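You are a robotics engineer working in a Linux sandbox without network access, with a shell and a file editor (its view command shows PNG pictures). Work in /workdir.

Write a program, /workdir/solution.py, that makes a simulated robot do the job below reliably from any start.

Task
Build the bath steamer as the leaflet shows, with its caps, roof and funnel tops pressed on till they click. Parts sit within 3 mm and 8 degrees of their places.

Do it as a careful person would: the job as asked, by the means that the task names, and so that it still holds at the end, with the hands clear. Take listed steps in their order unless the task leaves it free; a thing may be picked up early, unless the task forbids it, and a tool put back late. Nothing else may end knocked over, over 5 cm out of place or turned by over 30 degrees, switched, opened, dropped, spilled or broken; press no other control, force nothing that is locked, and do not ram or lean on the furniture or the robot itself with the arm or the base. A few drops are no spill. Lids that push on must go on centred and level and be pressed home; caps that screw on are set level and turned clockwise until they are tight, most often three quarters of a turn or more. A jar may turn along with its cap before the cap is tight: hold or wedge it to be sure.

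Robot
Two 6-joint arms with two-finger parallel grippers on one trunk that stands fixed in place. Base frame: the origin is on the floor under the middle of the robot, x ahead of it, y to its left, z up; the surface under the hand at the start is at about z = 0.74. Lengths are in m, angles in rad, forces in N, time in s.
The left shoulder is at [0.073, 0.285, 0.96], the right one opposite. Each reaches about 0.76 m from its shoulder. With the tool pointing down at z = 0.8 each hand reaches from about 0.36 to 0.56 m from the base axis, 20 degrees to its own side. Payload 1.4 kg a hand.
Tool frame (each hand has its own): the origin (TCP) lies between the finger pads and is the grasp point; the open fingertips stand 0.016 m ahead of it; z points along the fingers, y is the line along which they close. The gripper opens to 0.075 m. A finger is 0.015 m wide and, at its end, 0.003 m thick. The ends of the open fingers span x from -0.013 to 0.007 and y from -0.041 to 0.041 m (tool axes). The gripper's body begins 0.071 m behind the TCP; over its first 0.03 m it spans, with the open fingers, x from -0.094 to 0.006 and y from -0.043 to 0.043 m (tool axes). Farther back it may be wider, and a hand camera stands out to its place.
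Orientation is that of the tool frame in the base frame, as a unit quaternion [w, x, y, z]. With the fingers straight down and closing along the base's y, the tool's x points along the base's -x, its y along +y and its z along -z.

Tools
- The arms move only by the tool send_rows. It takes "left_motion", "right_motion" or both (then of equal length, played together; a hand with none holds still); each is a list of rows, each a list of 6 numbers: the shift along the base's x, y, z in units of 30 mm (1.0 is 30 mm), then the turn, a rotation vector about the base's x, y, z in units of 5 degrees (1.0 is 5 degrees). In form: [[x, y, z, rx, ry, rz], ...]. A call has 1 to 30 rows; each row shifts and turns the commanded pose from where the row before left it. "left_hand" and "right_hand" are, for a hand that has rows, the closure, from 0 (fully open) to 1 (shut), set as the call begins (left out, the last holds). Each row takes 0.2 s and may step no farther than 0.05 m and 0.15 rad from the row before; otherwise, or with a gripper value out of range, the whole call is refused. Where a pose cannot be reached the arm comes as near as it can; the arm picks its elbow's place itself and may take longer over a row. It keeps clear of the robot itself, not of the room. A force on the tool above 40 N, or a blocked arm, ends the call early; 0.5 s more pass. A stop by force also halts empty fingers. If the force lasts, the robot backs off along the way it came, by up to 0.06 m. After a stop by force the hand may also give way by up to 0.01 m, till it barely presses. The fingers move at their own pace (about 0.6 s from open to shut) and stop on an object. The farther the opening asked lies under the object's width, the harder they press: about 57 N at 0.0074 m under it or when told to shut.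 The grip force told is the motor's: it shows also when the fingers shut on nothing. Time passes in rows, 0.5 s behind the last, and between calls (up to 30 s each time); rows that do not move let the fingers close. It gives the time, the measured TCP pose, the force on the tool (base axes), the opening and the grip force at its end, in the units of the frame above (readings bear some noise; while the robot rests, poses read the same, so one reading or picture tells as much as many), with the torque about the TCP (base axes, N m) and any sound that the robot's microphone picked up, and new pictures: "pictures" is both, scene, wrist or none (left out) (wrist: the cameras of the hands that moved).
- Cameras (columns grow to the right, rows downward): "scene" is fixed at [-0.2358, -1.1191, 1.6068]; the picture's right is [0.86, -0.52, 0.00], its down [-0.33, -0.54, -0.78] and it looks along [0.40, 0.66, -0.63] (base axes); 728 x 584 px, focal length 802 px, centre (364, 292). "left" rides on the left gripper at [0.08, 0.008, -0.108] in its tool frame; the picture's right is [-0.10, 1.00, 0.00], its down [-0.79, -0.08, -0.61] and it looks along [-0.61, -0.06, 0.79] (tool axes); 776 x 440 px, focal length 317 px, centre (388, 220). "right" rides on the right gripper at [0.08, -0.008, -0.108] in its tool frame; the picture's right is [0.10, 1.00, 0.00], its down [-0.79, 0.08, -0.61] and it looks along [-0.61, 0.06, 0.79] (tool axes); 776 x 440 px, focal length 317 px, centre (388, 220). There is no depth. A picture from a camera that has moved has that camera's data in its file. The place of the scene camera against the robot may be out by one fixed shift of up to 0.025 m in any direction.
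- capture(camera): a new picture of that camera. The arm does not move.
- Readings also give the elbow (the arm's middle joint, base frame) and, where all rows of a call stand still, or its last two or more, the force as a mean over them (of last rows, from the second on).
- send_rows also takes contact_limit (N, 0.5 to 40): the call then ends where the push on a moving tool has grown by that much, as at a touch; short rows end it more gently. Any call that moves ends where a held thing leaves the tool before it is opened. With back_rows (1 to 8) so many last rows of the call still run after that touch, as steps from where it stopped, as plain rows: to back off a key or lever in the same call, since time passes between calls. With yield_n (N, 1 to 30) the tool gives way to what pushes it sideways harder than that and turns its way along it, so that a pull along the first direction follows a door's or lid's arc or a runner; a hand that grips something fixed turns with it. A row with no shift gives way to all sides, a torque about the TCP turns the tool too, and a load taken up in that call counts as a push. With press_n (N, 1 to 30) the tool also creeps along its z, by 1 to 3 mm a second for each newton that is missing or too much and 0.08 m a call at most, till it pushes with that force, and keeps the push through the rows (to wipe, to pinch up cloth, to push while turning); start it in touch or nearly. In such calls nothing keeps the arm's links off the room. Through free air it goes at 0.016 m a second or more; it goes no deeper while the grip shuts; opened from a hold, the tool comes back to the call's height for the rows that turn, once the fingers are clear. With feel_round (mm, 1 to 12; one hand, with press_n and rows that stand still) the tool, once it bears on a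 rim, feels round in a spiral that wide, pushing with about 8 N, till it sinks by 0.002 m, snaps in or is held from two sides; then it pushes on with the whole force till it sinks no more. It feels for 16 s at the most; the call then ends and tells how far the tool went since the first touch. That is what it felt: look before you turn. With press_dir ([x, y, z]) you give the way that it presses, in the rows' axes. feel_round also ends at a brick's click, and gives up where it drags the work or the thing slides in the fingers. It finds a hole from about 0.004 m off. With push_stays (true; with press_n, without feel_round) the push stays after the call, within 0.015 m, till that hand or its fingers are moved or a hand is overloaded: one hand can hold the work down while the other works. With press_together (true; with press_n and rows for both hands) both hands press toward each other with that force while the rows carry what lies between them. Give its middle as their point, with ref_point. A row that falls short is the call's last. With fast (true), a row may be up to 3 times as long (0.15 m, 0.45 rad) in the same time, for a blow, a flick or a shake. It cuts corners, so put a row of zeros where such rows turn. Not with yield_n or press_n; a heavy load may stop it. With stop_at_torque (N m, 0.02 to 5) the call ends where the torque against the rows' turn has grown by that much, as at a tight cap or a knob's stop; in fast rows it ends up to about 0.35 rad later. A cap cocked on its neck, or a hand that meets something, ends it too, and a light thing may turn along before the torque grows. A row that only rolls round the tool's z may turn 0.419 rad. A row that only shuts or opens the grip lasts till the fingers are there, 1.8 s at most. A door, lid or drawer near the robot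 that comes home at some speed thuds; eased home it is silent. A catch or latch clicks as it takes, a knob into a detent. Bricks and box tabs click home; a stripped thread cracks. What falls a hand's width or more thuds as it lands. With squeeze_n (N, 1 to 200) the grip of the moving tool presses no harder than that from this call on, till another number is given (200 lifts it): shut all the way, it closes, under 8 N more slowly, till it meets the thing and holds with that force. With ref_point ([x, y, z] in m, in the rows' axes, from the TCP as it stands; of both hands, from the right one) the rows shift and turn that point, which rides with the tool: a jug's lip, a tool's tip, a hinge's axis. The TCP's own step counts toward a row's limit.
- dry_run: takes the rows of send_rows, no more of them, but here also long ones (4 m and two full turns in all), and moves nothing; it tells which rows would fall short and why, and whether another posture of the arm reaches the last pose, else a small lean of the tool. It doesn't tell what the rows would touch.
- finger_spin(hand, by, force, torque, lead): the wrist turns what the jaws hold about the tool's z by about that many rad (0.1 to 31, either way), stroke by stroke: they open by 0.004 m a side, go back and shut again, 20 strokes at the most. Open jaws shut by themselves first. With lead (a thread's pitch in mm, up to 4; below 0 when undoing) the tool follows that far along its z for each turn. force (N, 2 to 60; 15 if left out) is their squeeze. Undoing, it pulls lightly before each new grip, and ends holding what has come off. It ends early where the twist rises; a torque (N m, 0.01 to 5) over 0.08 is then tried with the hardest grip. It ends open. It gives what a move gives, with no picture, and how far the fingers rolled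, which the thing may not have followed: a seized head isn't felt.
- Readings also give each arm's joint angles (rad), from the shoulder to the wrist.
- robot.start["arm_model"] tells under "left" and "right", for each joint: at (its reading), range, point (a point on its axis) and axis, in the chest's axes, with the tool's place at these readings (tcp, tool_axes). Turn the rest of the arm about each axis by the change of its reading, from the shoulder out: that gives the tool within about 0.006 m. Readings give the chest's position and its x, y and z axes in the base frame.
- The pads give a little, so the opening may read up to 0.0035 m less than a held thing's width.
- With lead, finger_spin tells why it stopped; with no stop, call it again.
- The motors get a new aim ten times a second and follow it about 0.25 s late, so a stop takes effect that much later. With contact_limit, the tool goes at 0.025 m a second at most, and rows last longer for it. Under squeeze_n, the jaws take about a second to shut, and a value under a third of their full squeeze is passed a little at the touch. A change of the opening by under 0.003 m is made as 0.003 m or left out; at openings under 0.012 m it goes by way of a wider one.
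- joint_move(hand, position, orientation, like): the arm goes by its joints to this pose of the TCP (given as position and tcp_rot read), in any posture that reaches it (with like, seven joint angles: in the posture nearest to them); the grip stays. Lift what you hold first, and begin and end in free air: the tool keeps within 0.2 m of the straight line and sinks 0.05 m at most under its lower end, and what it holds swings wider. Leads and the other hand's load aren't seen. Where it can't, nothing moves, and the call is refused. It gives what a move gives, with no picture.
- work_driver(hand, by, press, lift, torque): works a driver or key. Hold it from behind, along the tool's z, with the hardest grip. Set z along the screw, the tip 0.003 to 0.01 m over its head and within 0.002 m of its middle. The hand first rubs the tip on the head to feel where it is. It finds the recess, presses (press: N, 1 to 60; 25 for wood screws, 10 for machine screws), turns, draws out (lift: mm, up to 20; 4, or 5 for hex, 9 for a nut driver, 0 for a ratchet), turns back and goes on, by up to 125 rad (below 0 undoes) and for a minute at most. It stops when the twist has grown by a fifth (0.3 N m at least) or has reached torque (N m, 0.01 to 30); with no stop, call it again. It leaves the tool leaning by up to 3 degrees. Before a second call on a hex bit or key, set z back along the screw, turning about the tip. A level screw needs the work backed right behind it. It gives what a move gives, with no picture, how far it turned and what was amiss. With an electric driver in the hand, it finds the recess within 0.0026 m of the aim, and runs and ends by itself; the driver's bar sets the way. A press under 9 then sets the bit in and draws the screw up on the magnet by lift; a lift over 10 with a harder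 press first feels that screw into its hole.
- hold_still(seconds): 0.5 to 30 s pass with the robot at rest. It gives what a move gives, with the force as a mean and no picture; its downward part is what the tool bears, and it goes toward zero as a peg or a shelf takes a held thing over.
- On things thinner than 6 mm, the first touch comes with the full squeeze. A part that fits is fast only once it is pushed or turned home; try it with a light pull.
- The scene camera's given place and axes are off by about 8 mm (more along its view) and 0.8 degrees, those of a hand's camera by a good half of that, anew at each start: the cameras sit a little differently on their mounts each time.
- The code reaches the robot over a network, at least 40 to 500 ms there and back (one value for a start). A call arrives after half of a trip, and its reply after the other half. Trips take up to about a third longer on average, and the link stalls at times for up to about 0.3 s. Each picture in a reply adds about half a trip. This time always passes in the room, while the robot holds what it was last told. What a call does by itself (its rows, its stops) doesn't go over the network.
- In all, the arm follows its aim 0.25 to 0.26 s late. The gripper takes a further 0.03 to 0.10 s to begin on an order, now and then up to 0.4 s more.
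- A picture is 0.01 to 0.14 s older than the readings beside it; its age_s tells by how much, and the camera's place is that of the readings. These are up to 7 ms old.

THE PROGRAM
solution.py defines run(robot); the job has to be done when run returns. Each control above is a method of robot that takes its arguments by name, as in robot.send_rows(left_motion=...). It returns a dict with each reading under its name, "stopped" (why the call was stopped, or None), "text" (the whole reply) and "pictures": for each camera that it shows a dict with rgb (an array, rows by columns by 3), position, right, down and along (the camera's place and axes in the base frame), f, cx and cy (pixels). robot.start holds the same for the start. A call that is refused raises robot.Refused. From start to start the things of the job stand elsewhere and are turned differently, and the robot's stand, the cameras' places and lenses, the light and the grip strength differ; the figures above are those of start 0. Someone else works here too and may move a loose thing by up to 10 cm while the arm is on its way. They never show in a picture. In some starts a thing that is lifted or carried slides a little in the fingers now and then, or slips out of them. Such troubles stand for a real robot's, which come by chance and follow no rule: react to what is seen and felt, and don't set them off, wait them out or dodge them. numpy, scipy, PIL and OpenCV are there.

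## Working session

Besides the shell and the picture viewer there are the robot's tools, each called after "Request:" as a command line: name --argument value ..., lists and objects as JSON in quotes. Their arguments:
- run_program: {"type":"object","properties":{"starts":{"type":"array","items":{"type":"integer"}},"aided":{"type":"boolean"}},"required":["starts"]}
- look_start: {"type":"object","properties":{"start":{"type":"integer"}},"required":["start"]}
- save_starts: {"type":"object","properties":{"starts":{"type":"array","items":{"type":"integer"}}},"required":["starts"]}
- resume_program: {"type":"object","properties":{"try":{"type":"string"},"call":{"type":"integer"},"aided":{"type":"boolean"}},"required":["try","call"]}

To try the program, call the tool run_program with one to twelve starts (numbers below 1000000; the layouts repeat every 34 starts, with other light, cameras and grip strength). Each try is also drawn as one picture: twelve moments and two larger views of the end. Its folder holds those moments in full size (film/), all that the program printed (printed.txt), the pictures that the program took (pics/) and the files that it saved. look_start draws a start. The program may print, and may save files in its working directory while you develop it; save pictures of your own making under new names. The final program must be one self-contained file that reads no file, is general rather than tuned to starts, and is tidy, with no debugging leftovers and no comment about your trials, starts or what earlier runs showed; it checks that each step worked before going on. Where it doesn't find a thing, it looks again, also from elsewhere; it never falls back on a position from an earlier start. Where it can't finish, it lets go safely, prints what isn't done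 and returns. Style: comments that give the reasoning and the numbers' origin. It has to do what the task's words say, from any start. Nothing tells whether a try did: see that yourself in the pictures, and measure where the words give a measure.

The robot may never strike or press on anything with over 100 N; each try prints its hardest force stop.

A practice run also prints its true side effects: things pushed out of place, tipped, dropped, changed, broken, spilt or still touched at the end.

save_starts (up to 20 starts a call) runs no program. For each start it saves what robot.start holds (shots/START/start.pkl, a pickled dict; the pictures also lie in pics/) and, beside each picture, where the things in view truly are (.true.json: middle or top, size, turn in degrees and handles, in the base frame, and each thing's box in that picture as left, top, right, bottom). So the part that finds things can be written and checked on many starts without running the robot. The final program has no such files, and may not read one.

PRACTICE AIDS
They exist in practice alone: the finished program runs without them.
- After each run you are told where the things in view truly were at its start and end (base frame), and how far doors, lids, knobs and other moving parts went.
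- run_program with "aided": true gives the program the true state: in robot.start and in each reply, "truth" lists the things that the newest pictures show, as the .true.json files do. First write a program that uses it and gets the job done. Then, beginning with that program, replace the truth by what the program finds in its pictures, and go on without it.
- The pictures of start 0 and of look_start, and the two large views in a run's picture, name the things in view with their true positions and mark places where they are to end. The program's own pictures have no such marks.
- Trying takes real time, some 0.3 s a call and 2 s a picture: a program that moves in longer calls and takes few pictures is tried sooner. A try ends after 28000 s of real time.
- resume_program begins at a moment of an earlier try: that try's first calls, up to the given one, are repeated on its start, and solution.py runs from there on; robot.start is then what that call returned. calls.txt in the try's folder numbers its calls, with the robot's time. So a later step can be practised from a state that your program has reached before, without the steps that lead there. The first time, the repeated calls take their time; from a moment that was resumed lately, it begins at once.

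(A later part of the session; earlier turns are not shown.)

View /tmp/m.jpg

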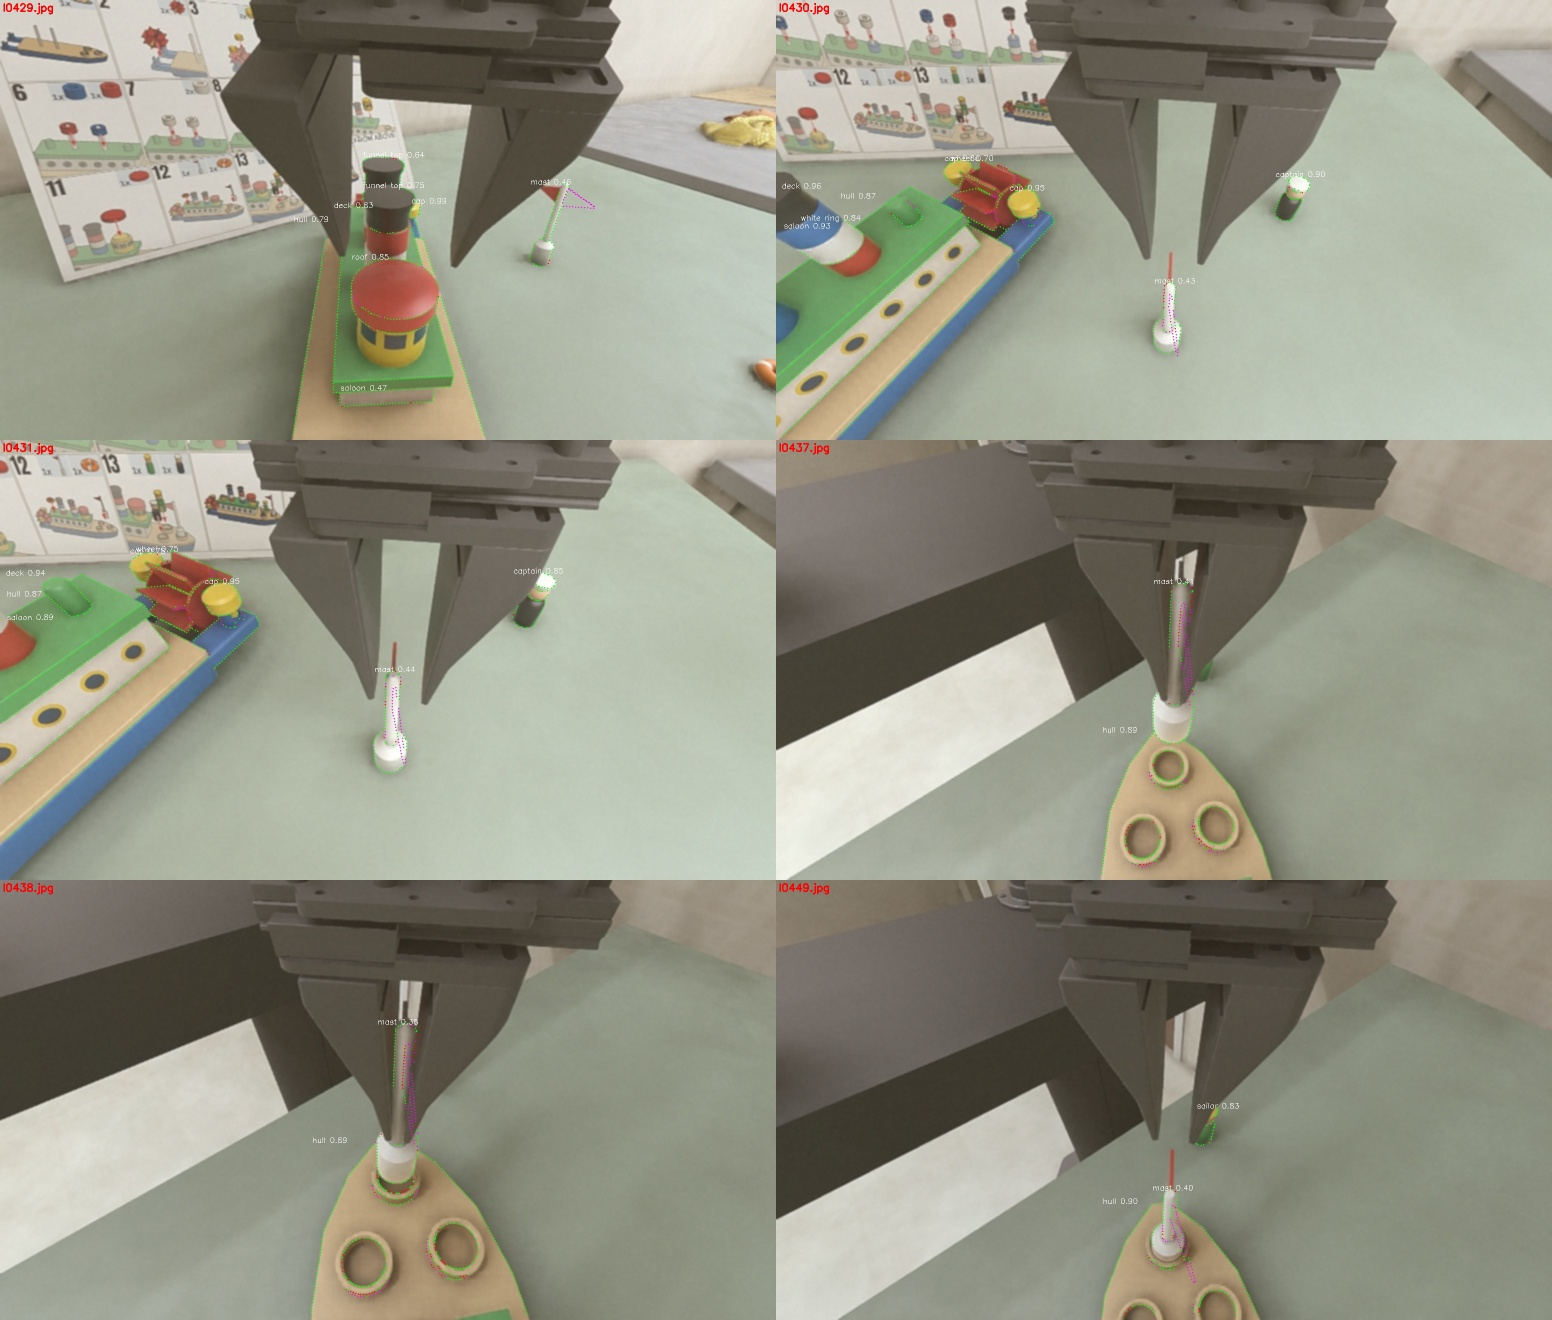

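```bash
cd /workdir && wc -l src/*.py && cat src/a_geom.py src/b_models.py
```

```text
   140 src/a_geom.py
   161 src/b_models.py
   230 src/c_view.py
   357 src/d_world.py
   411 src/e_plan.py
   201 src/f_arm.py
   356 src/g_job.py
    65 src/y_dev.py
  1921 total
import collections
import contextlib
import functools
import itertools

import cv2
import numpy as np
from scipy.spatial import ConvexHull
from scipy.spatial.transform import Rotation

MM = 1e-3
DEG = np.pi / 180
TABLE_Z = 0.74
UP = np.array([0.0, 0.0, 1.0])
inv = np.linalg.inv
norm = np.linalg.norm


# ---------------------------------------------------------------- poses (4 x 4)

def pose(position=(0, 0, 0), rotation=None):
    out = np.eye(4)
    out[:3, 3] = position
    if rotation is not None:
        out[:3, :3] = rotation
    return out


def rot(vector):
    return cv2.Rodrigues(np.array(vector, float))[0]


def rotvec(rotation):
    return Rotation.from_matrix(rotation[:3, :3]).as_rotvec()


def upright(x, y, yaw=0.0, z=TABLE_Z):
    return pose((x, y, z), rot(UP * yaw))


def yaw_of(frame):
    return np.arctan2(frame[1, 0], frame[0, 0])


def apply(frame, points):
    return np.asarray(points) @ frame[:3, :3].T + frame[:3, 3]


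def nudged(frame, step):
    """The frame shifted by step[:3] and turned about its own origin by step[3:]."""
    return pose(frame[:3, 3] + step[:3], rot(step[3:]) @ frame[:3, :3])


def gap(frame, origin):
    """The step that nudges origin onto frame."""
    return np.r_[frame[:3, 3] - origin[:3, 3], rotvec(frame[:3, :3] @ origin[:3, :3].T)]


def shifted(frame, vector):
    return pose(frame[:3, 3] + vector, frame[:3, :3])


def wrap(angle, period=2 * np.pi):
    return (angle + period / 2) % period - period / 2


# ---------------------------------------------------------------- shapes

TABLE, RED, BLUE, YELLOW, GREEN, WHITE, BLACK, ORANGE, TAN, GREY = range(10)


class Solid:
    """A convex piece of one colour, from its corners in mm. A thin 'hollow'
    solid stands for the dark mouth of a hole; a 'vague' one hides what lies
    behind it but is too rough a likeness to measure by."""

    def __init__(self, corners, colour, hollow=False, vague=False):
        self.corners = np.asarray(corners, float) * MM
        self.colour, self.hollow, self.vague = colour, hollow, vague
        hull = ConvexHull(self.corners)
        faces = hull.equations
        self.planes = faces[np.unique(faces.round(4), axis=0, return_index=True)[1]]
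        edges = [(*np.delete(hull.simplices[i], k), i, j)
                 for i, near in enumerate(hull.neighbors) for k, j in enumerate(near)
                 if j > i and faces[i, :3] @ faces[j, :3] < 0.99999]
        # Edges are cut into short pieces, so that those outside a picture can be left out.
        pieces = [(ends, faces[[i, j]]) for a, b, i, j in edges for ends in itertools.pairwise(
            np.linspace(*self.corners[[a, b]], 2 + int(norm(self.corners[a] - self.corners[b]) / (12 * MM))))]
        self.edges, self.sides = map(np.array, zip(*pieces))
        self.sharp = (self.sides[:, 0, :3] * self.sides[:, 1, :3]).sum(1) < np.cos(60 * DEG)
        self.centre = (self.corners.min(0) + self.corners.max(0)) / 2
        self.radius = norm(self.corners - self.centre, axis=1).max()


def lathe(profile, x=0.0, y=0.0, sides=28):
    """Corners of an upright round body from its (radius, height) profile."""
    turn = np.arange(sides) * 2 * np.pi / sides
    grow = 1 + (np.pi / sides) ** 2 / 3      # gives the polygon the circle's mean radius
    return np.array([(x + grow * r * np.cos(a), y + grow * r * np.sin(a), z)
                     for r, z in profile for a in turn])


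def box(xs, ys, zs):
    return np.array(list(itertools.product(xs, ys, zs)), float)


def rounded(corners, radius):
    """Corners of a body grown by a radius, which rounds its edges."""
    ball = box(*[(-1, 0, 1)] * 3)
    ball = ball[ball.any(1)]
    ball *= 1.03 * radius / norm(ball, axis=1)[:, None]
    return (np.asarray(corners, float)[:, None] + ball).reshape(-1, 3)


def cast(bodies, eye, rays):
    """First hit of each ray on (solids, pose) bodies: depth in ray lengths,
    running number of the solid (-1 for none), its colour and its normal."""
    depth = np.full(len(rays), np.inf)
    which = np.full(len(rays), -1)
    colour = np.full(len(rays), TABLE)
    normal = np.tile(UP, (len(rays), 1))
    lengths = (rays ** 2).sum(1)
    number = itertools.count()
    for solids, frame in bodies:
        start, ways = apply(inv(frame), eye), rays @ frame[:3, :3]
        for solid, index in zip(solids, number):
            to_centre = solid.centre - start
            near = np.flatnonzero(to_centre @ to_centre - (ways @ to_centre) ** 2 / lengths
                                  < solid.radius ** 2)
            if not len(near):
                continue
            slope = ways[near] @ solid.planes[:, :3].T + 1e-12
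            reach = -(solid.planes[:, :3] @ start + solid.planes[:, 3]) / slope
            entry = np.where(slope < 0, reach, -np.inf)
            first = entry.max(1)
            hit = (first < np.where(slope > 0, reach, np.inf).min(1)) & (0 < first) & (first < depth[near])
            near = near[hit]
            depth[near], which[near], colour[near] = first[hit], index, solid.colour
            normal[near] = 0 if solid.hollow else solid.planes[entry[hit].argmax(1), :3] @ frame[:3, :3].T
    return depth, which, colour, normal


# ---------------------------------------------------------------- the kit
# All sizes are in mm and were measured by fitting these shapes to close-up
# pictures. A part's origin is the middle of its foot (the wheel's, of its axle;
# the deck's, between its holes), and x points to the bow.

MAIN_DECK = 36.0
PINS, PIN_TOP = (-53.1, -3.1), 132.8                    # aft, fore
POST_X, POST_Y, POST_TOP = -151.2, 38.0, 52.9
SOCKETS, SOCKET_TOP = ((133.3, 0.0), (92.1, 23.0), (92.1, -23.0)), 45.1    # bow, port, starboard
AFT_STUD, FORE_STUD = (-63.1, 6.1, 26.9), (67.0, 7.9, 19.5)               # x, radius, top


def mouth(radius, z, colour, x=0.0, y=0.0):
    return Solid(lathe([(radius, z - 0.1), (radius, z + 0.1)], x, y), colour, hollow=True)


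def hull_shape():
    side = np.array([(-116.9, 48.6), (77.2, 48.6), (111.8, 41.7), (141.3, 26.0), (162.8, 5.4)])
    plan = np.r_[side, side * (1, -1)]
    solids = [Solid(rounded([(x, y, z) for x, y in plan for z in (32.0, MAIN_DECK - 1.2)], 1.2), TAN),
              Solid([(x, y, 30.8) for x, y in plan] + [(0.93 * x - 4, 0.85 * y, 0) for x, y in plan],
                    BLUE, vague=True)]
    for s in (-1, 1):
        solids.append(Solid(rounded(box((-161.8, -115.1), (s * 28.4, s * 47.7), (20.2, 28.3)), 2), BLUE))
        for k in (-1, 1):      # the two prongs of a post, with a slot of 7 mm between
            solids.append(Solid([(POST_X + k * r * np.cos(a), s * POST_Y + r * np.sin(a), z)
                                 for r, z in ((7.9, 30.3), (7.9, POST_TOP - 1), (6.9, POST_TOP))
                                 for a in np.linspace(-1, 1, 11) * np.arccos(3.5 / r)], BLUE))
    for x in PINS:
        solids.append(Solid(lathe([(3.9, MAIN_DECK), (3.9, PIN_TOP - 2), (2.4, PIN_TOP)], x), WHITE))
    for x, y in SOCKETS:
        solids += [Solid(lathe([(13.7, MAIN_DECK), (13.7, SOCKET_TOP)], x, y), TAN),
                   mouth(10.6, SOCKET_TOP, TAN, x, y)]
    return solids


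def wheel_shape():
    solids = [Solid(box((3, 27.5), (-20, 20), (-1, 1)) @ rot((0, (k + 0.5) * np.pi / 4, 0)), RED)
              for k in range(8)]
    for radius, start, end, colour in ((18.9, 20, 22.1, RED), (4.3, 22.1, 28.9, YELLOW), (2.8, 28.9, 44.8, YELLOW)):
        solids += [Solid(lathe([(radius, s * start), (radius, s * end)])[:, [0, 2, 1]], colour) for s in (-1, 1)]
    return solids


def slab_shape(ends, half_width, height, hole, colour, studs=()):
    return ([Solid(box(ends, (-half_width, half_width), (0, height)), colour)]
            + [mouth(hole, z, colour, x) for x in (-25, 25) for z in (0, height)]
            + [Solid(lathe([(r, height), (r, top - 1.5), (r - 1.5, top)], x), colour) for x, r, top in studs])


def ring_shape(colour):
    return [Solid(lathe([(12.3, 0), (12.3, 15.3), (11.8, 15.8)]), colour),
            mouth(4.9, 15.8, colour), mouth(4.9, 0, colour)]


def figure_shape(coat, hat):
    head = [(8.4 * np.cos(a), 35.5 + 8.4 * np.sin(a)) for a in np.linspace(-1, 0.7, 6)]
    return [Solid(lathe([(8.7, 0), (9.7, 1), (9.7, 23.4), (6.4, 29.8)]), coat), Solid(lathe(head), TAN),
            Solid(lathe([(7.4, 40.2), (9.4, 44.4), (9.4, 45.4), (5.6, 46.4)]), hat)]


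SHAPES = {
    "hull": hull_shape(),
    "deck": slab_shape((-82.9, 89.9), 28.9, 8.6, 4.6, GREEN, (AFT_STUD, FORE_STUD)),
    "saloon": slab_shape((-80, 80), 26, 29.4, 4.4, WHITE),
    "wheel": wheel_shape(),
    "roof": [Solid(lathe([(20.9, 0), (20.9, 8.8), (12.5, 12.4), (3.1, 14)]), RED), mouth(14.5, 0, RED)],
    "wheelhouse": [Solid(lathe([(18, 0), (18, 27.7)]), YELLOW),
                   Solid(lathe([(13.9, 27.7), (13.9, 32.8), (12.4, 34.3)]), YELLOW), mouth(8.7, 0, YELLOW)],
    "mast": [Solid(lathe([(8.8, 0), (9.8, 1), (9.8, 24.1), (3.2, 29.5)]), WHITE),
             Solid(lathe([(3.2, 29.5), (3.2, 94.8), (1.7, 96.3)]), WHITE),
             Solid([(x, y, z) for x, z in ((-3.2, 73.3), (-3.2, 92.9), (-32.6, 83.1)) for y in (-0.5, 0.5)], RED)],
    "sailor": figure_shape(GREEN, YELLOW),
    "captain": figure_shape(BLACK, WHITE),
    "lifebuoy": [Solid(lathe([(11 + 4.7 * np.cos(a), 4.8 + 4.8 * np.sin(a))
                              for a in np.linspace(-1.57, 1.57, 7)]), ORANGE)],
    "red ring": ring_shape(RED),
    "blue ring": ring_shape(BLUE),
    "white ring": ring_shape(WHITE),
    "funnel top": [Solid(lathe([(12.3, 0), (12.3, 13.2)]), BLACK), Solid(lathe([(14.4, 13.2), (14.4, 15.8)]), BLACK)],
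    "cap": [Solid(lathe([(11.3, 0), (11.3, 9.6), (9.4, 11.5)]), YELLOW), mouth(8.5, 0, YELLOW)],
}
ROUND = set(SHAPES) - {"hull", "deck", "saloon", "wheel", "mast"}


# ---------------------------------------------------------------- the robot

SIDES = {"left": 1, "right": -1}
OPEN = 0.0755
# The hand cameras on their mounts as the robot's description gives them.
MOUNTS = {side: pose((0.0798, s * 0.0078, -0.1077), Rotation.from_matrix(
    [[-s * 0.0972, -0.7871, -0.6091], [0.9953, -s * 0.077, -s * 0.0594], [0, -0.612, 0.7909]]).as_matrix())
    for side, s in SIDES.items()}
# The fingers as their own camera sees them: (tool x, outward from the pad, tool z).
KNUCKLE = [(8, 0.3, -14), (-23.7, 0.3, -4.7), (6.2, 7.1, -12.6), (-27, 5, -14)]
TIP = KNUCKLE + [(4.8, 0, 15.6), (-6.2, 0, 15.5), (5.6, 2.5, 15.2), (-7, 1.6, 15), (5, 0, 11), (5, 3, 11)]
ROOTS = {1: KNUCKLE + [(12, 2.5, -70), (-70.9, 3.6, -56.9), (-61, 18, -66), (6.9, 22, -50.4), (2.8, 25.6, -67.4)],
         -1: KNUCKLE + [(12, 1.7, -66), (-70.9, 3.6, -56.9), (-61, 18, -66), (5.4, 25.2, -61.6), (7, 23.7, -54.6)]}
SLIDES = {1: box((-20, 15), (-42, 24), (-90, -66)), -1: box((-40, 10), (0, 22), (-90, -68.5))}
FINGERS = {(side, s * k): [Solid(np.array(corners) * (1, s * k, 1), GREY, vague=vague) for corners, vague in (
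    (TIP, False), (ROOTS[k], False), (SLIDES[k], True), (box((-96, -50), (2, 20), (-76, -64)), True))]
    for side, s in SIDES.items() for k in (1, -1)}
# Plate, wrist, camera and its stalk, from scene pictures.
PALMS = {side: [Solid(corners, GREY, vague=True) for corners in (
    box((-94, 6), (-45, 45), (-104, -72)), lathe([(31, -104), (31, -215)], -44, sides=12),
    apply(mount, box((-14, 14), (-14, 14), (-24, 0)) * MM) / MM, box((-20, 80), (-12, 12), (-132, -114)))]
    for side, mount in MOUNTS.items()}

# Links and joint ranges of robot.start["arm_model"]. The elbow is straight at 0.24 rad
# and is kept away from that, where the arm loses a direction and friction reads as
# a great force. The wrist is kept 0.1 rad from its stop, as its true angle is only estimated.
UPPER_ARM, FOREARM, WRIST_LINK, TOOL_LINK = 0.264, (-0.06, 0.0, 0.245), 0.074, (0.044, 0.0, 0.1663)
LOWEST = np.array([-2.58, -1.536, 0.5, -1.47, 0.035, -2.059])
HIGHEST = np.array([3.02, 2.059, 3.054, 1.47, 3.107, 2.059])


def hand_bodies(side, opening, tool=np.eye(4)):
    return ([(FINGERS[side, k], tool @ pose((0, k * opening / 2, 0))) for k in (1, -1)]
            + [(PALMS[side], tool)])


def shoulder(side):
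    return np.array([0.06, 0.3 * SIDES[side], 0.96])


def chain(side, joints):
    """The tool's pose, and the place and axis of each joint."""
    s = -SIDES[side]
    links = (shoulder(side), (0.02, 0, 0), (0, 0, UPPER_ARM), FOREARM, (0, 0, WRIST_LINK), (0, 0, 0))
    axes = np.array([(0, 0, s), (0, 1, 0), (0, 1, 0), (0, 1, 0), (s, 0, 0), (0, 0, s)], float)
    frame, places = np.eye(4), np.zeros((6, 3))
    for i, angle in enumerate(joints - (0, 0, 0, 0, np.pi / 2, 0)):
        frame = frame @ pose(links[i], rot(axes[i] * angle))
        places[i], axes[i] = frame[:3, 3], frame[:3, :3] @ axes[i]
    return frame @ pose(TOOL_LINK), places, axes


def joints_for(side, tools):
    """Joint angles for one tool pose or many. Beyond reach the elbow comes out
    straight, which is outside its allowed range."""
    s = -SIDES[side]
    x, y, z = np.moveaxis(tools[..., :3, 3] - tools[..., :3, :3] @ TOOL_LINK - shoulder(side), -1, 0)
    swing = np.arctan2(y, x)
    cos, sin = np.cos(swing)[..., None], np.sin(swing)[..., None]
    ahead = cos * tools[..., 0, :3] + sin * tools[..., 1, :3]
    aside = cos * tools[..., 1, :3] - sin * tools[..., 0, :3]
    pitch = np.arctan2(ahead[..., 2], tools[..., 2, 2]) % (2 * np.pi)
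    out, up = np.hypot(x, y) - 0.02 - WRIST_LINK * np.sin(pitch), z - WRIST_LINK * np.cos(pitch)
    fore = norm(FOREARM)
    bend = np.arccos(np.clip((out ** 2 + up ** 2 - UPPER_ARM ** 2 - fore ** 2) / (2 * UPPER_ARM * fore), -1, 1))
    lean = np.arctan2(out, up) - np.arctan2(fore * np.sin(bend), UPPER_ARM + fore * np.cos(bend))
    elbow = bend - np.arctan2(FOREARM[0], FOREARM[2])
    return np.stack([s * swing, lean, elbow, pitch - lean - elbow, np.arccos(np.clip(s * aside[..., 2], -1, 1)),
                     s * np.arctan2(aside[..., 0], aside[..., 1])], -1)


def hand_pose(position, heading, tilt):
    """Fingers down, closing level, and then tilted forward toward the heading."""
    return pose(position, rot(UP * heading) @ rot((0, np.pi - tilt, 0)))
```

```bash
cd /workdir && cat src/c_view.py
```

```text
# ---------------------------------------------------------------- pictures

# Colours as log(R/G), log(B/G) and log brightness, each less the table's, which
# takes out exposure and cast. Per colour, measured on the parts: the mean, the
# direction (degrees) in which light and shade spread its tint, and the spread
# along that direction, across it and in brightness.
PAINTS = np.array([
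    (0.00, 0.00, -0.05, -70, 0.035, 0.014, 0.25),      # TABLE
    (0.64, -0.08, -0.52, -5, 0.130, 0.060, 0.30),      # RED
    (-0.17, 0.33, -0.40, -52, 0.090, 0.035, 0.28),     # BLUE
    (0.16, -0.60, -0.15, -83, 0.130, 0.035, 0.25),     # YELLOW
    (-0.29, -0.31, -0.32, 42, 0.080, 0.040, 0.25),     # GREEN
    (0.07, 0.02, 0.12, -70, 0.045, 0.018, 0.20),       # WHITE
    (0.08, -0.03, -0.85, -70, 0.045, 0.025, 0.17),     # BLACK
    (0.42, -0.36, -0.22, -62, 0.100, 0.035, 0.25),     # ORANGE
    (0.17, -0.14, 0.03, -55, 0.040, 0.018, 0.20),      # TAN
    (0.09, -0.02, -0.60, -70, 0.045, 0.020, 0.20)])    # GREY
GAMMA = 2.2


def tints(rgb):
    red, green, blue = np.moveaxis(np.log(rgb + 10), -1, 0)
    return np.stack([red - green, blue - green, (red + green + blue) / 3], -1)


class View:
    """One picture with the pose of its camera (x right, y down, z along)."""

    def __init__(self, picture, frame):
        self.frame, self.f = frame, picture["f"]
        self.centre = np.array([picture["cx"], picture["cy"]]) - 0.5
        # A lens blurs in linear light, so only there does an edge stay in its place.
        self.light = cv2.GaussianBlur((picture["rgb"].astype(np.float32) / 255) ** GAMMA, (0, 0), 0.8)
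        self.rgb = 255 * self.light ** (1 / GAMMA)
        self.size = np.array(self.rgb.shape[1::-1])
        self.table = self.table_tint()
        self.painted = None

    def rays(self, pixels):
        flat = (np.reshape(pixels, (-1, 2)) - self.centre) / self.f
        return np.c_[flat, np.ones(len(flat))] @ self.frame[:3, :3].T

    def local(self, points):
        return (points - self.frame[:3, 3]) @ self.frame[:3, :3]

    def project(self, points):
        local = self.local(points)
        return local[..., :2] / np.maximum(local[..., 2:], 5 * MM) * self.f + self.centre

    def ground(self, pixels, z=TABLE_Z):
        rays, eye = self.rays(pixels), self.frame[:3, 3]
        return eye + rays * ((z - eye[2]) / np.minimum(rays[:, 2], -1e-3))[:, None]

    def shows(self, pixels, margin=0):
        return ((pixels >= margin) & (pixels <= self.size - 1 - margin)).all(-1)

    def table_tint(self):
        """The commonest tint on the table's plane, greener ones counting for more."""
        pixels = box(range(0, self.size[0], 4), range(0, self.size[1], 4), [0])[:, :2].astype(int)
        spots = self.ground(pixels)
        tint = tints(self.rgb[pixels[:, 1], pixels[:, 0]])
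        pink = tint[:, 0] + 0.35 * tint[:, 1]
        weight = np.exp(-pink / 0.035) * (pink > -0.17) * np.exp(2 * tint[:, 2])
        weight *= 0.01 + ((abs(spots[:, 0] - 0.5) < 0.3) & (abs(spots[:, 1] + 0.15) < 0.6))
        counts, reds, blues = np.histogram2d(*tint[:, :2].T, 80, [(-0.4, 0.4), (-0.5, 0.3)], weights=weight)
        i, j = np.unravel_index(cv2.GaussianBlur(counts, (0, 0), 1.5).argmax(), counts.shape)
        return np.median(tint[np.hypot(tint[:, 0] - reds[i] - 0.005, tint[:, 1] - blues[j] - 0.005) < 0.04], 0)

    def odds(self, rgb):
        """For each RGB value the probability of each colour."""
        tint = (tints(rgb) - self.table)[..., None, :] - PAINTS[:, :3].astype(np.float32)
        cos, sin = np.cos(PAINTS[:, 3] * DEG), np.sin(PAINTS[:, 3] * DEG)
        far = (((tint[..., 0] * cos + tint[..., 1] * sin) / PAINTS[:, 4]) ** 2
               + ((tint[..., 1] * cos - tint[..., 0] * sin) / PAINTS[:, 5]) ** 2
               + (tint[..., 2] / PAINTS[:, 6]) ** 2)
        like = (1 + far / 6) ** -4 / PAINTS[:, 4:].prod(1) ** 0.5
        like /= like.sum(-1, keepdims=True)
        like[..., BLACK] = like[..., GREY] = like[..., BLACK] + like[..., GREY]    # too alike to tell
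        return like.astype(np.float32)

    @property
    def colours(self):
        if self.painted is None:
            self.painted = self.odds(self.rgb)
        return self.painted

    def outline(self, bodies, others, spacing=3.0):
        """Points on the edges of the bodies that this camera should see."""
        eye = self.frame[:3, 3]
        found, number = [], itertools.count()
        for solids, frame in bodies:
            start = apply(inv(frame), eye)
            for solid, index in zip(solids, number):
                facing = solid.sides[..., :3] @ start + solid.sides[..., 3] > 0
                ends = apply(frame, solid.edges[(facing[:, 0] != facing[:, 1]) | (facing.all(1) & solid.sharp)])
                ends = ends[(self.local(ends)[..., 2] > 0.015).all(1) & self.shows(self.project(ends)).any(1)]
                if solid.vague or not len(ends):
                    continue
                seen = self.project(ends)
                way = seen[:, 1] - seen[:, 0]
                length = norm(way, axis=1) + 1e-9
                run = np.cumsum(length)
                marks = np.arange(spacing / 2, run[-1], max(spacing, run[-1] / 400))
                on = np.searchsorted(run, marks)
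                share = ((run[on] - marks) / length[on])[:, None]
                across = way[on, ::-1] * (1, -1) / length[on, None]
                inside = self.project(apply(frame, solid.corners.mean(0)))
                across *= np.sign(((seen[on, 0] - inside) * across).sum(1) + 1e-9)[:, None]
                found.append(np.c_[ends[on, 0] * share + ends[on, 1] * (1 - share), across, np.full(len(on), index)])
        found = np.concatenate(found) if found else np.zeros((0, 6))
        found = found[self.shows(self.project(found[:, :3]), 4)]
        points, across, index = found[:, :3], found[:, 3:5], found[:, 5]
        probes = self.project(points) + across * np.array([-2.0, -0.7, 0.7, 2.5])[:, None, None]
        depth, which, colour, normal = (a.reshape(4, len(points), *a.shape[1:]) for a in
                                        cast(list(bodies) + list(others), eye, self.rays(probes)))
        bare = (which[1] == index) & ((depth[2] > self.local(points)[:, 2] - 2 * MM) | (which[2] == index))
        # Where one colour meets itself, only shading shows the edge: tops are
        # brighter than walls, and walls brighter than holes.
        light = normal[..., 2] + normal.any(-1)
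        same = colour[1] == colour[2]
        dark = np.isin(colour[1:3], (BLACK, GREY)).all(0)
        keep = (bare & ~dark & (colour[0] == colour[1]) & (colour[2] == colour[3])
                & (~same | (abs(light[1] - light[2]) > 0.6)))
        return points[keep], across[keep], colour[1, keep], colour[2, keep], np.sign(light[2] - light[1])[keep]

    def trace(self, outline, reach):
        """Where the picture shows each outline point's edge, and how surely (0 to 1)."""
        points, across, inner, outer, brighter = outline
        steps = np.arange(-reach - 3, reach + 3.1, 0.5)
        start = self.project(points)
        line = (start[:, None] + steps[:, None] * across[:, None]).astype(np.float32)
        aside = (across[:, None, ::-1] * (1, -1)).astype(np.float32)
        light = sum(cv2.remap(self.light, line + k * aside, None, cv2.INTER_CUBIC,
                              borderMode=cv2.BORDER_REPLICATE) for k in (-1, 0, 1)).clip(0.003) / 3
        rgb = 255 * light ** (1 / GAMMA)
        rows = np.arange(len(points))
        odds = self.odds(rgb)
        odds[..., ORANGE] += odds[..., WHITE]      # the lifebuoy has white bands
        odds[..., WHITE] += 0.7 * odds[..., GREY]  # and white looks grey in deep shade
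        own, other = odds[rows, :, inner], odds[rows, :, outer]
        same = (inner == outer)[:, None]
        change = (light[:, 2:] - light[:, :-2])[:, 4:-4]
        grey = change.mean(2)
        # Brightness counts little beside tint, as shadows change it too.
        contrast = np.where(same, (0.5 * grey * brighter[:, None]).clip(0),
                            np.hypot(norm(change - grey[..., None], axis=2), 0.5 * grey))
        before, peak, after = contrast[:, :-2], contrast[:, 1:-1], contrast[:, 2:]
        within = (own[:, :-12] + own[:, 2:-10]) / 2
        beyond = (other[:, 12:] + other[:, 10:-2]) / 2
        fits = np.where(same, 0.6 * beyond * within.clip(0.4), within * (0.75 * beyond + 0.25 * (1 - own[:, 12:])))
        # Glare and shade can change a colour past knowing, but the step across
        # the edge still goes the right way.
        tint = tints(rgb) * (1, 1, 0.35)
        step, due = tint[:, 11:-1] - tint[:, 1:-11], (PAINTS[outer] - PAINTS[inner])[:, None, :3] * (1, 1, 0.35)
        agrees = (step * due).sum(2) / (norm(step, axis=2) * norm(due, axis=2) + 1e-3)
        fits = np.maximum(fits, 0.5 * agrees.clip(0) ** 2)
        levels = peak * (rgb.mean(2) / light.mean(2))[:, 6:-6] / GAMMA
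        sure = np.sqrt(fits.clip(0)) * levels ** 2 / (levels ** 2 + 4) * ((peak >= before) & (peak > after))
        best = (sure * levels ** 0.25 * np.exp(-0.5 * (steps[6:-6] / reach) ** 2)).argmax(1)
        before, peak, after = before[rows, best], peak[rows, best], after[rows, best]
        offset = steps[6 + best] + 0.25 * ((after - before) / (2 * peak - before - after + 1e-9)).clip(-1, 1)
        return start + across * offset[:, None], sure[rows, best] * (sure[rows, best] > 0.15)

    def support(self, bodies, others):
        """The number of outline points that the picture bears out, less what chance gives."""
        outline = self.outline(bodies, others)
        if not len(outline[0]):
            return 0.0
        seen, sure = self.trace(outline, 2)
        return (sure * (norm(seen - self.project(outline[0]), axis=1) < 1.3) - 0.25).sum()

    def slide(self, outline, span):
        """The shift in pixels that best lays an outline on the picture's colours."""
        points, across, inner, outer, _ = (a[outline[2] != outline[3]][::1 + len(a) // 300] for a in outline)
        steps = np.arange(-span, span + 1, 2)
        shifts = box(steps, steps, [0])[:, :2]
        score = -0.05 * (norm(shifts, axis=1) / span) ** 2
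        odds = []
        for side, colour in ((-2.5, inner), (3, outer), (3, inner)):
            at = (self.project(points) + side * across + shifts[:, None]).round().astype(int).clip(0, self.size - 1)
            odds.append(self.colours[at[..., 1], at[..., 0], colour])
        score += (odds[0] * (odds[1] + 0.5 * (1 - odds[2]))).sum(1) / max(len(points), 1)
        return shifts[score.argmax()]

    def fit(self, bodies, frame, others, prior, span=0, reaches=(6, 3, 2)):
        """Move the bodies, given in a frame, until their edges lie on the picture's.

        prior is the information matrix of that frame as given; span is how many
        pixels off it may be. Gives the new frame, the share of the outline that
        was found, the information that the picture itself holds, and the number
        of edge points that it bears out, less what chance gives.
        """
        now = frame
        for reach in ([None] if span else []) + list(reaches):
            outline = self.outline([(solids, now @ place) for solids, place in bodies], others)
            points, across = outline[:2]
            if len(points) < 8:
                return Fit(frame, 0.0, np.zeros((6, 6)), 0)
            if reach is None:
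                seen, sure = self.project(points) + self.slide(outline, span), np.full(len(points), 2 / len(points))
            else:
                seen, sure = self.trace(outline, reach)
            own = apply(inv(now), points)
            for slack in (np.inf,) * 3 if reach is None else np.geomspace(reach, max(0.5, reach / 6), 5):
                points = apply(now, own)
                miss = ((seen - self.project(points)) * across).sum(1)
                local = self.local(points)
                pull = np.c_[across, -(across * local[:, :2]).sum(1) / local[:, 2]] * self.f / local[:, 2:]
                pull = pull @ self.frame[:3, :3].T
                slopes = np.c_[pull, np.cross(points - now[:3, 3], pull)]
                # Each point counts as good to 1 px only, since neighbours err alike.
                weight = sure / (1 + (miss / slack) ** 2)
                info = slopes.T * weight @ slopes
                now = nudged(now, np.linalg.solve(info + prior, slopes.T * weight @ miss - prior @ gap(now, frame)))
        hits = sure / (1 + (miss / 1.3) ** 4)
        plain = outline[2] != outline[3]
        self.last = (self.project(points), seen, sure, miss, across, outline)  #DEV
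        return Fit(now, hits[plain].sum() / max(plain.sum(), 8), info, (hits - 0.3).sum())


Fit = collections.namedtuple("Fit", "frame share info support")


def belief(shift, turn, axes=np.eye(3)):
    """Information matrix from spreads in mm and degrees along the given axes."""
    spread = np.r_[np.ones(3) * shift * MM, np.ones(3) * turn * DEG]
    axes = np.kron(np.eye(2), axes)
    return axes / spread ** 2 @ axes.T
```

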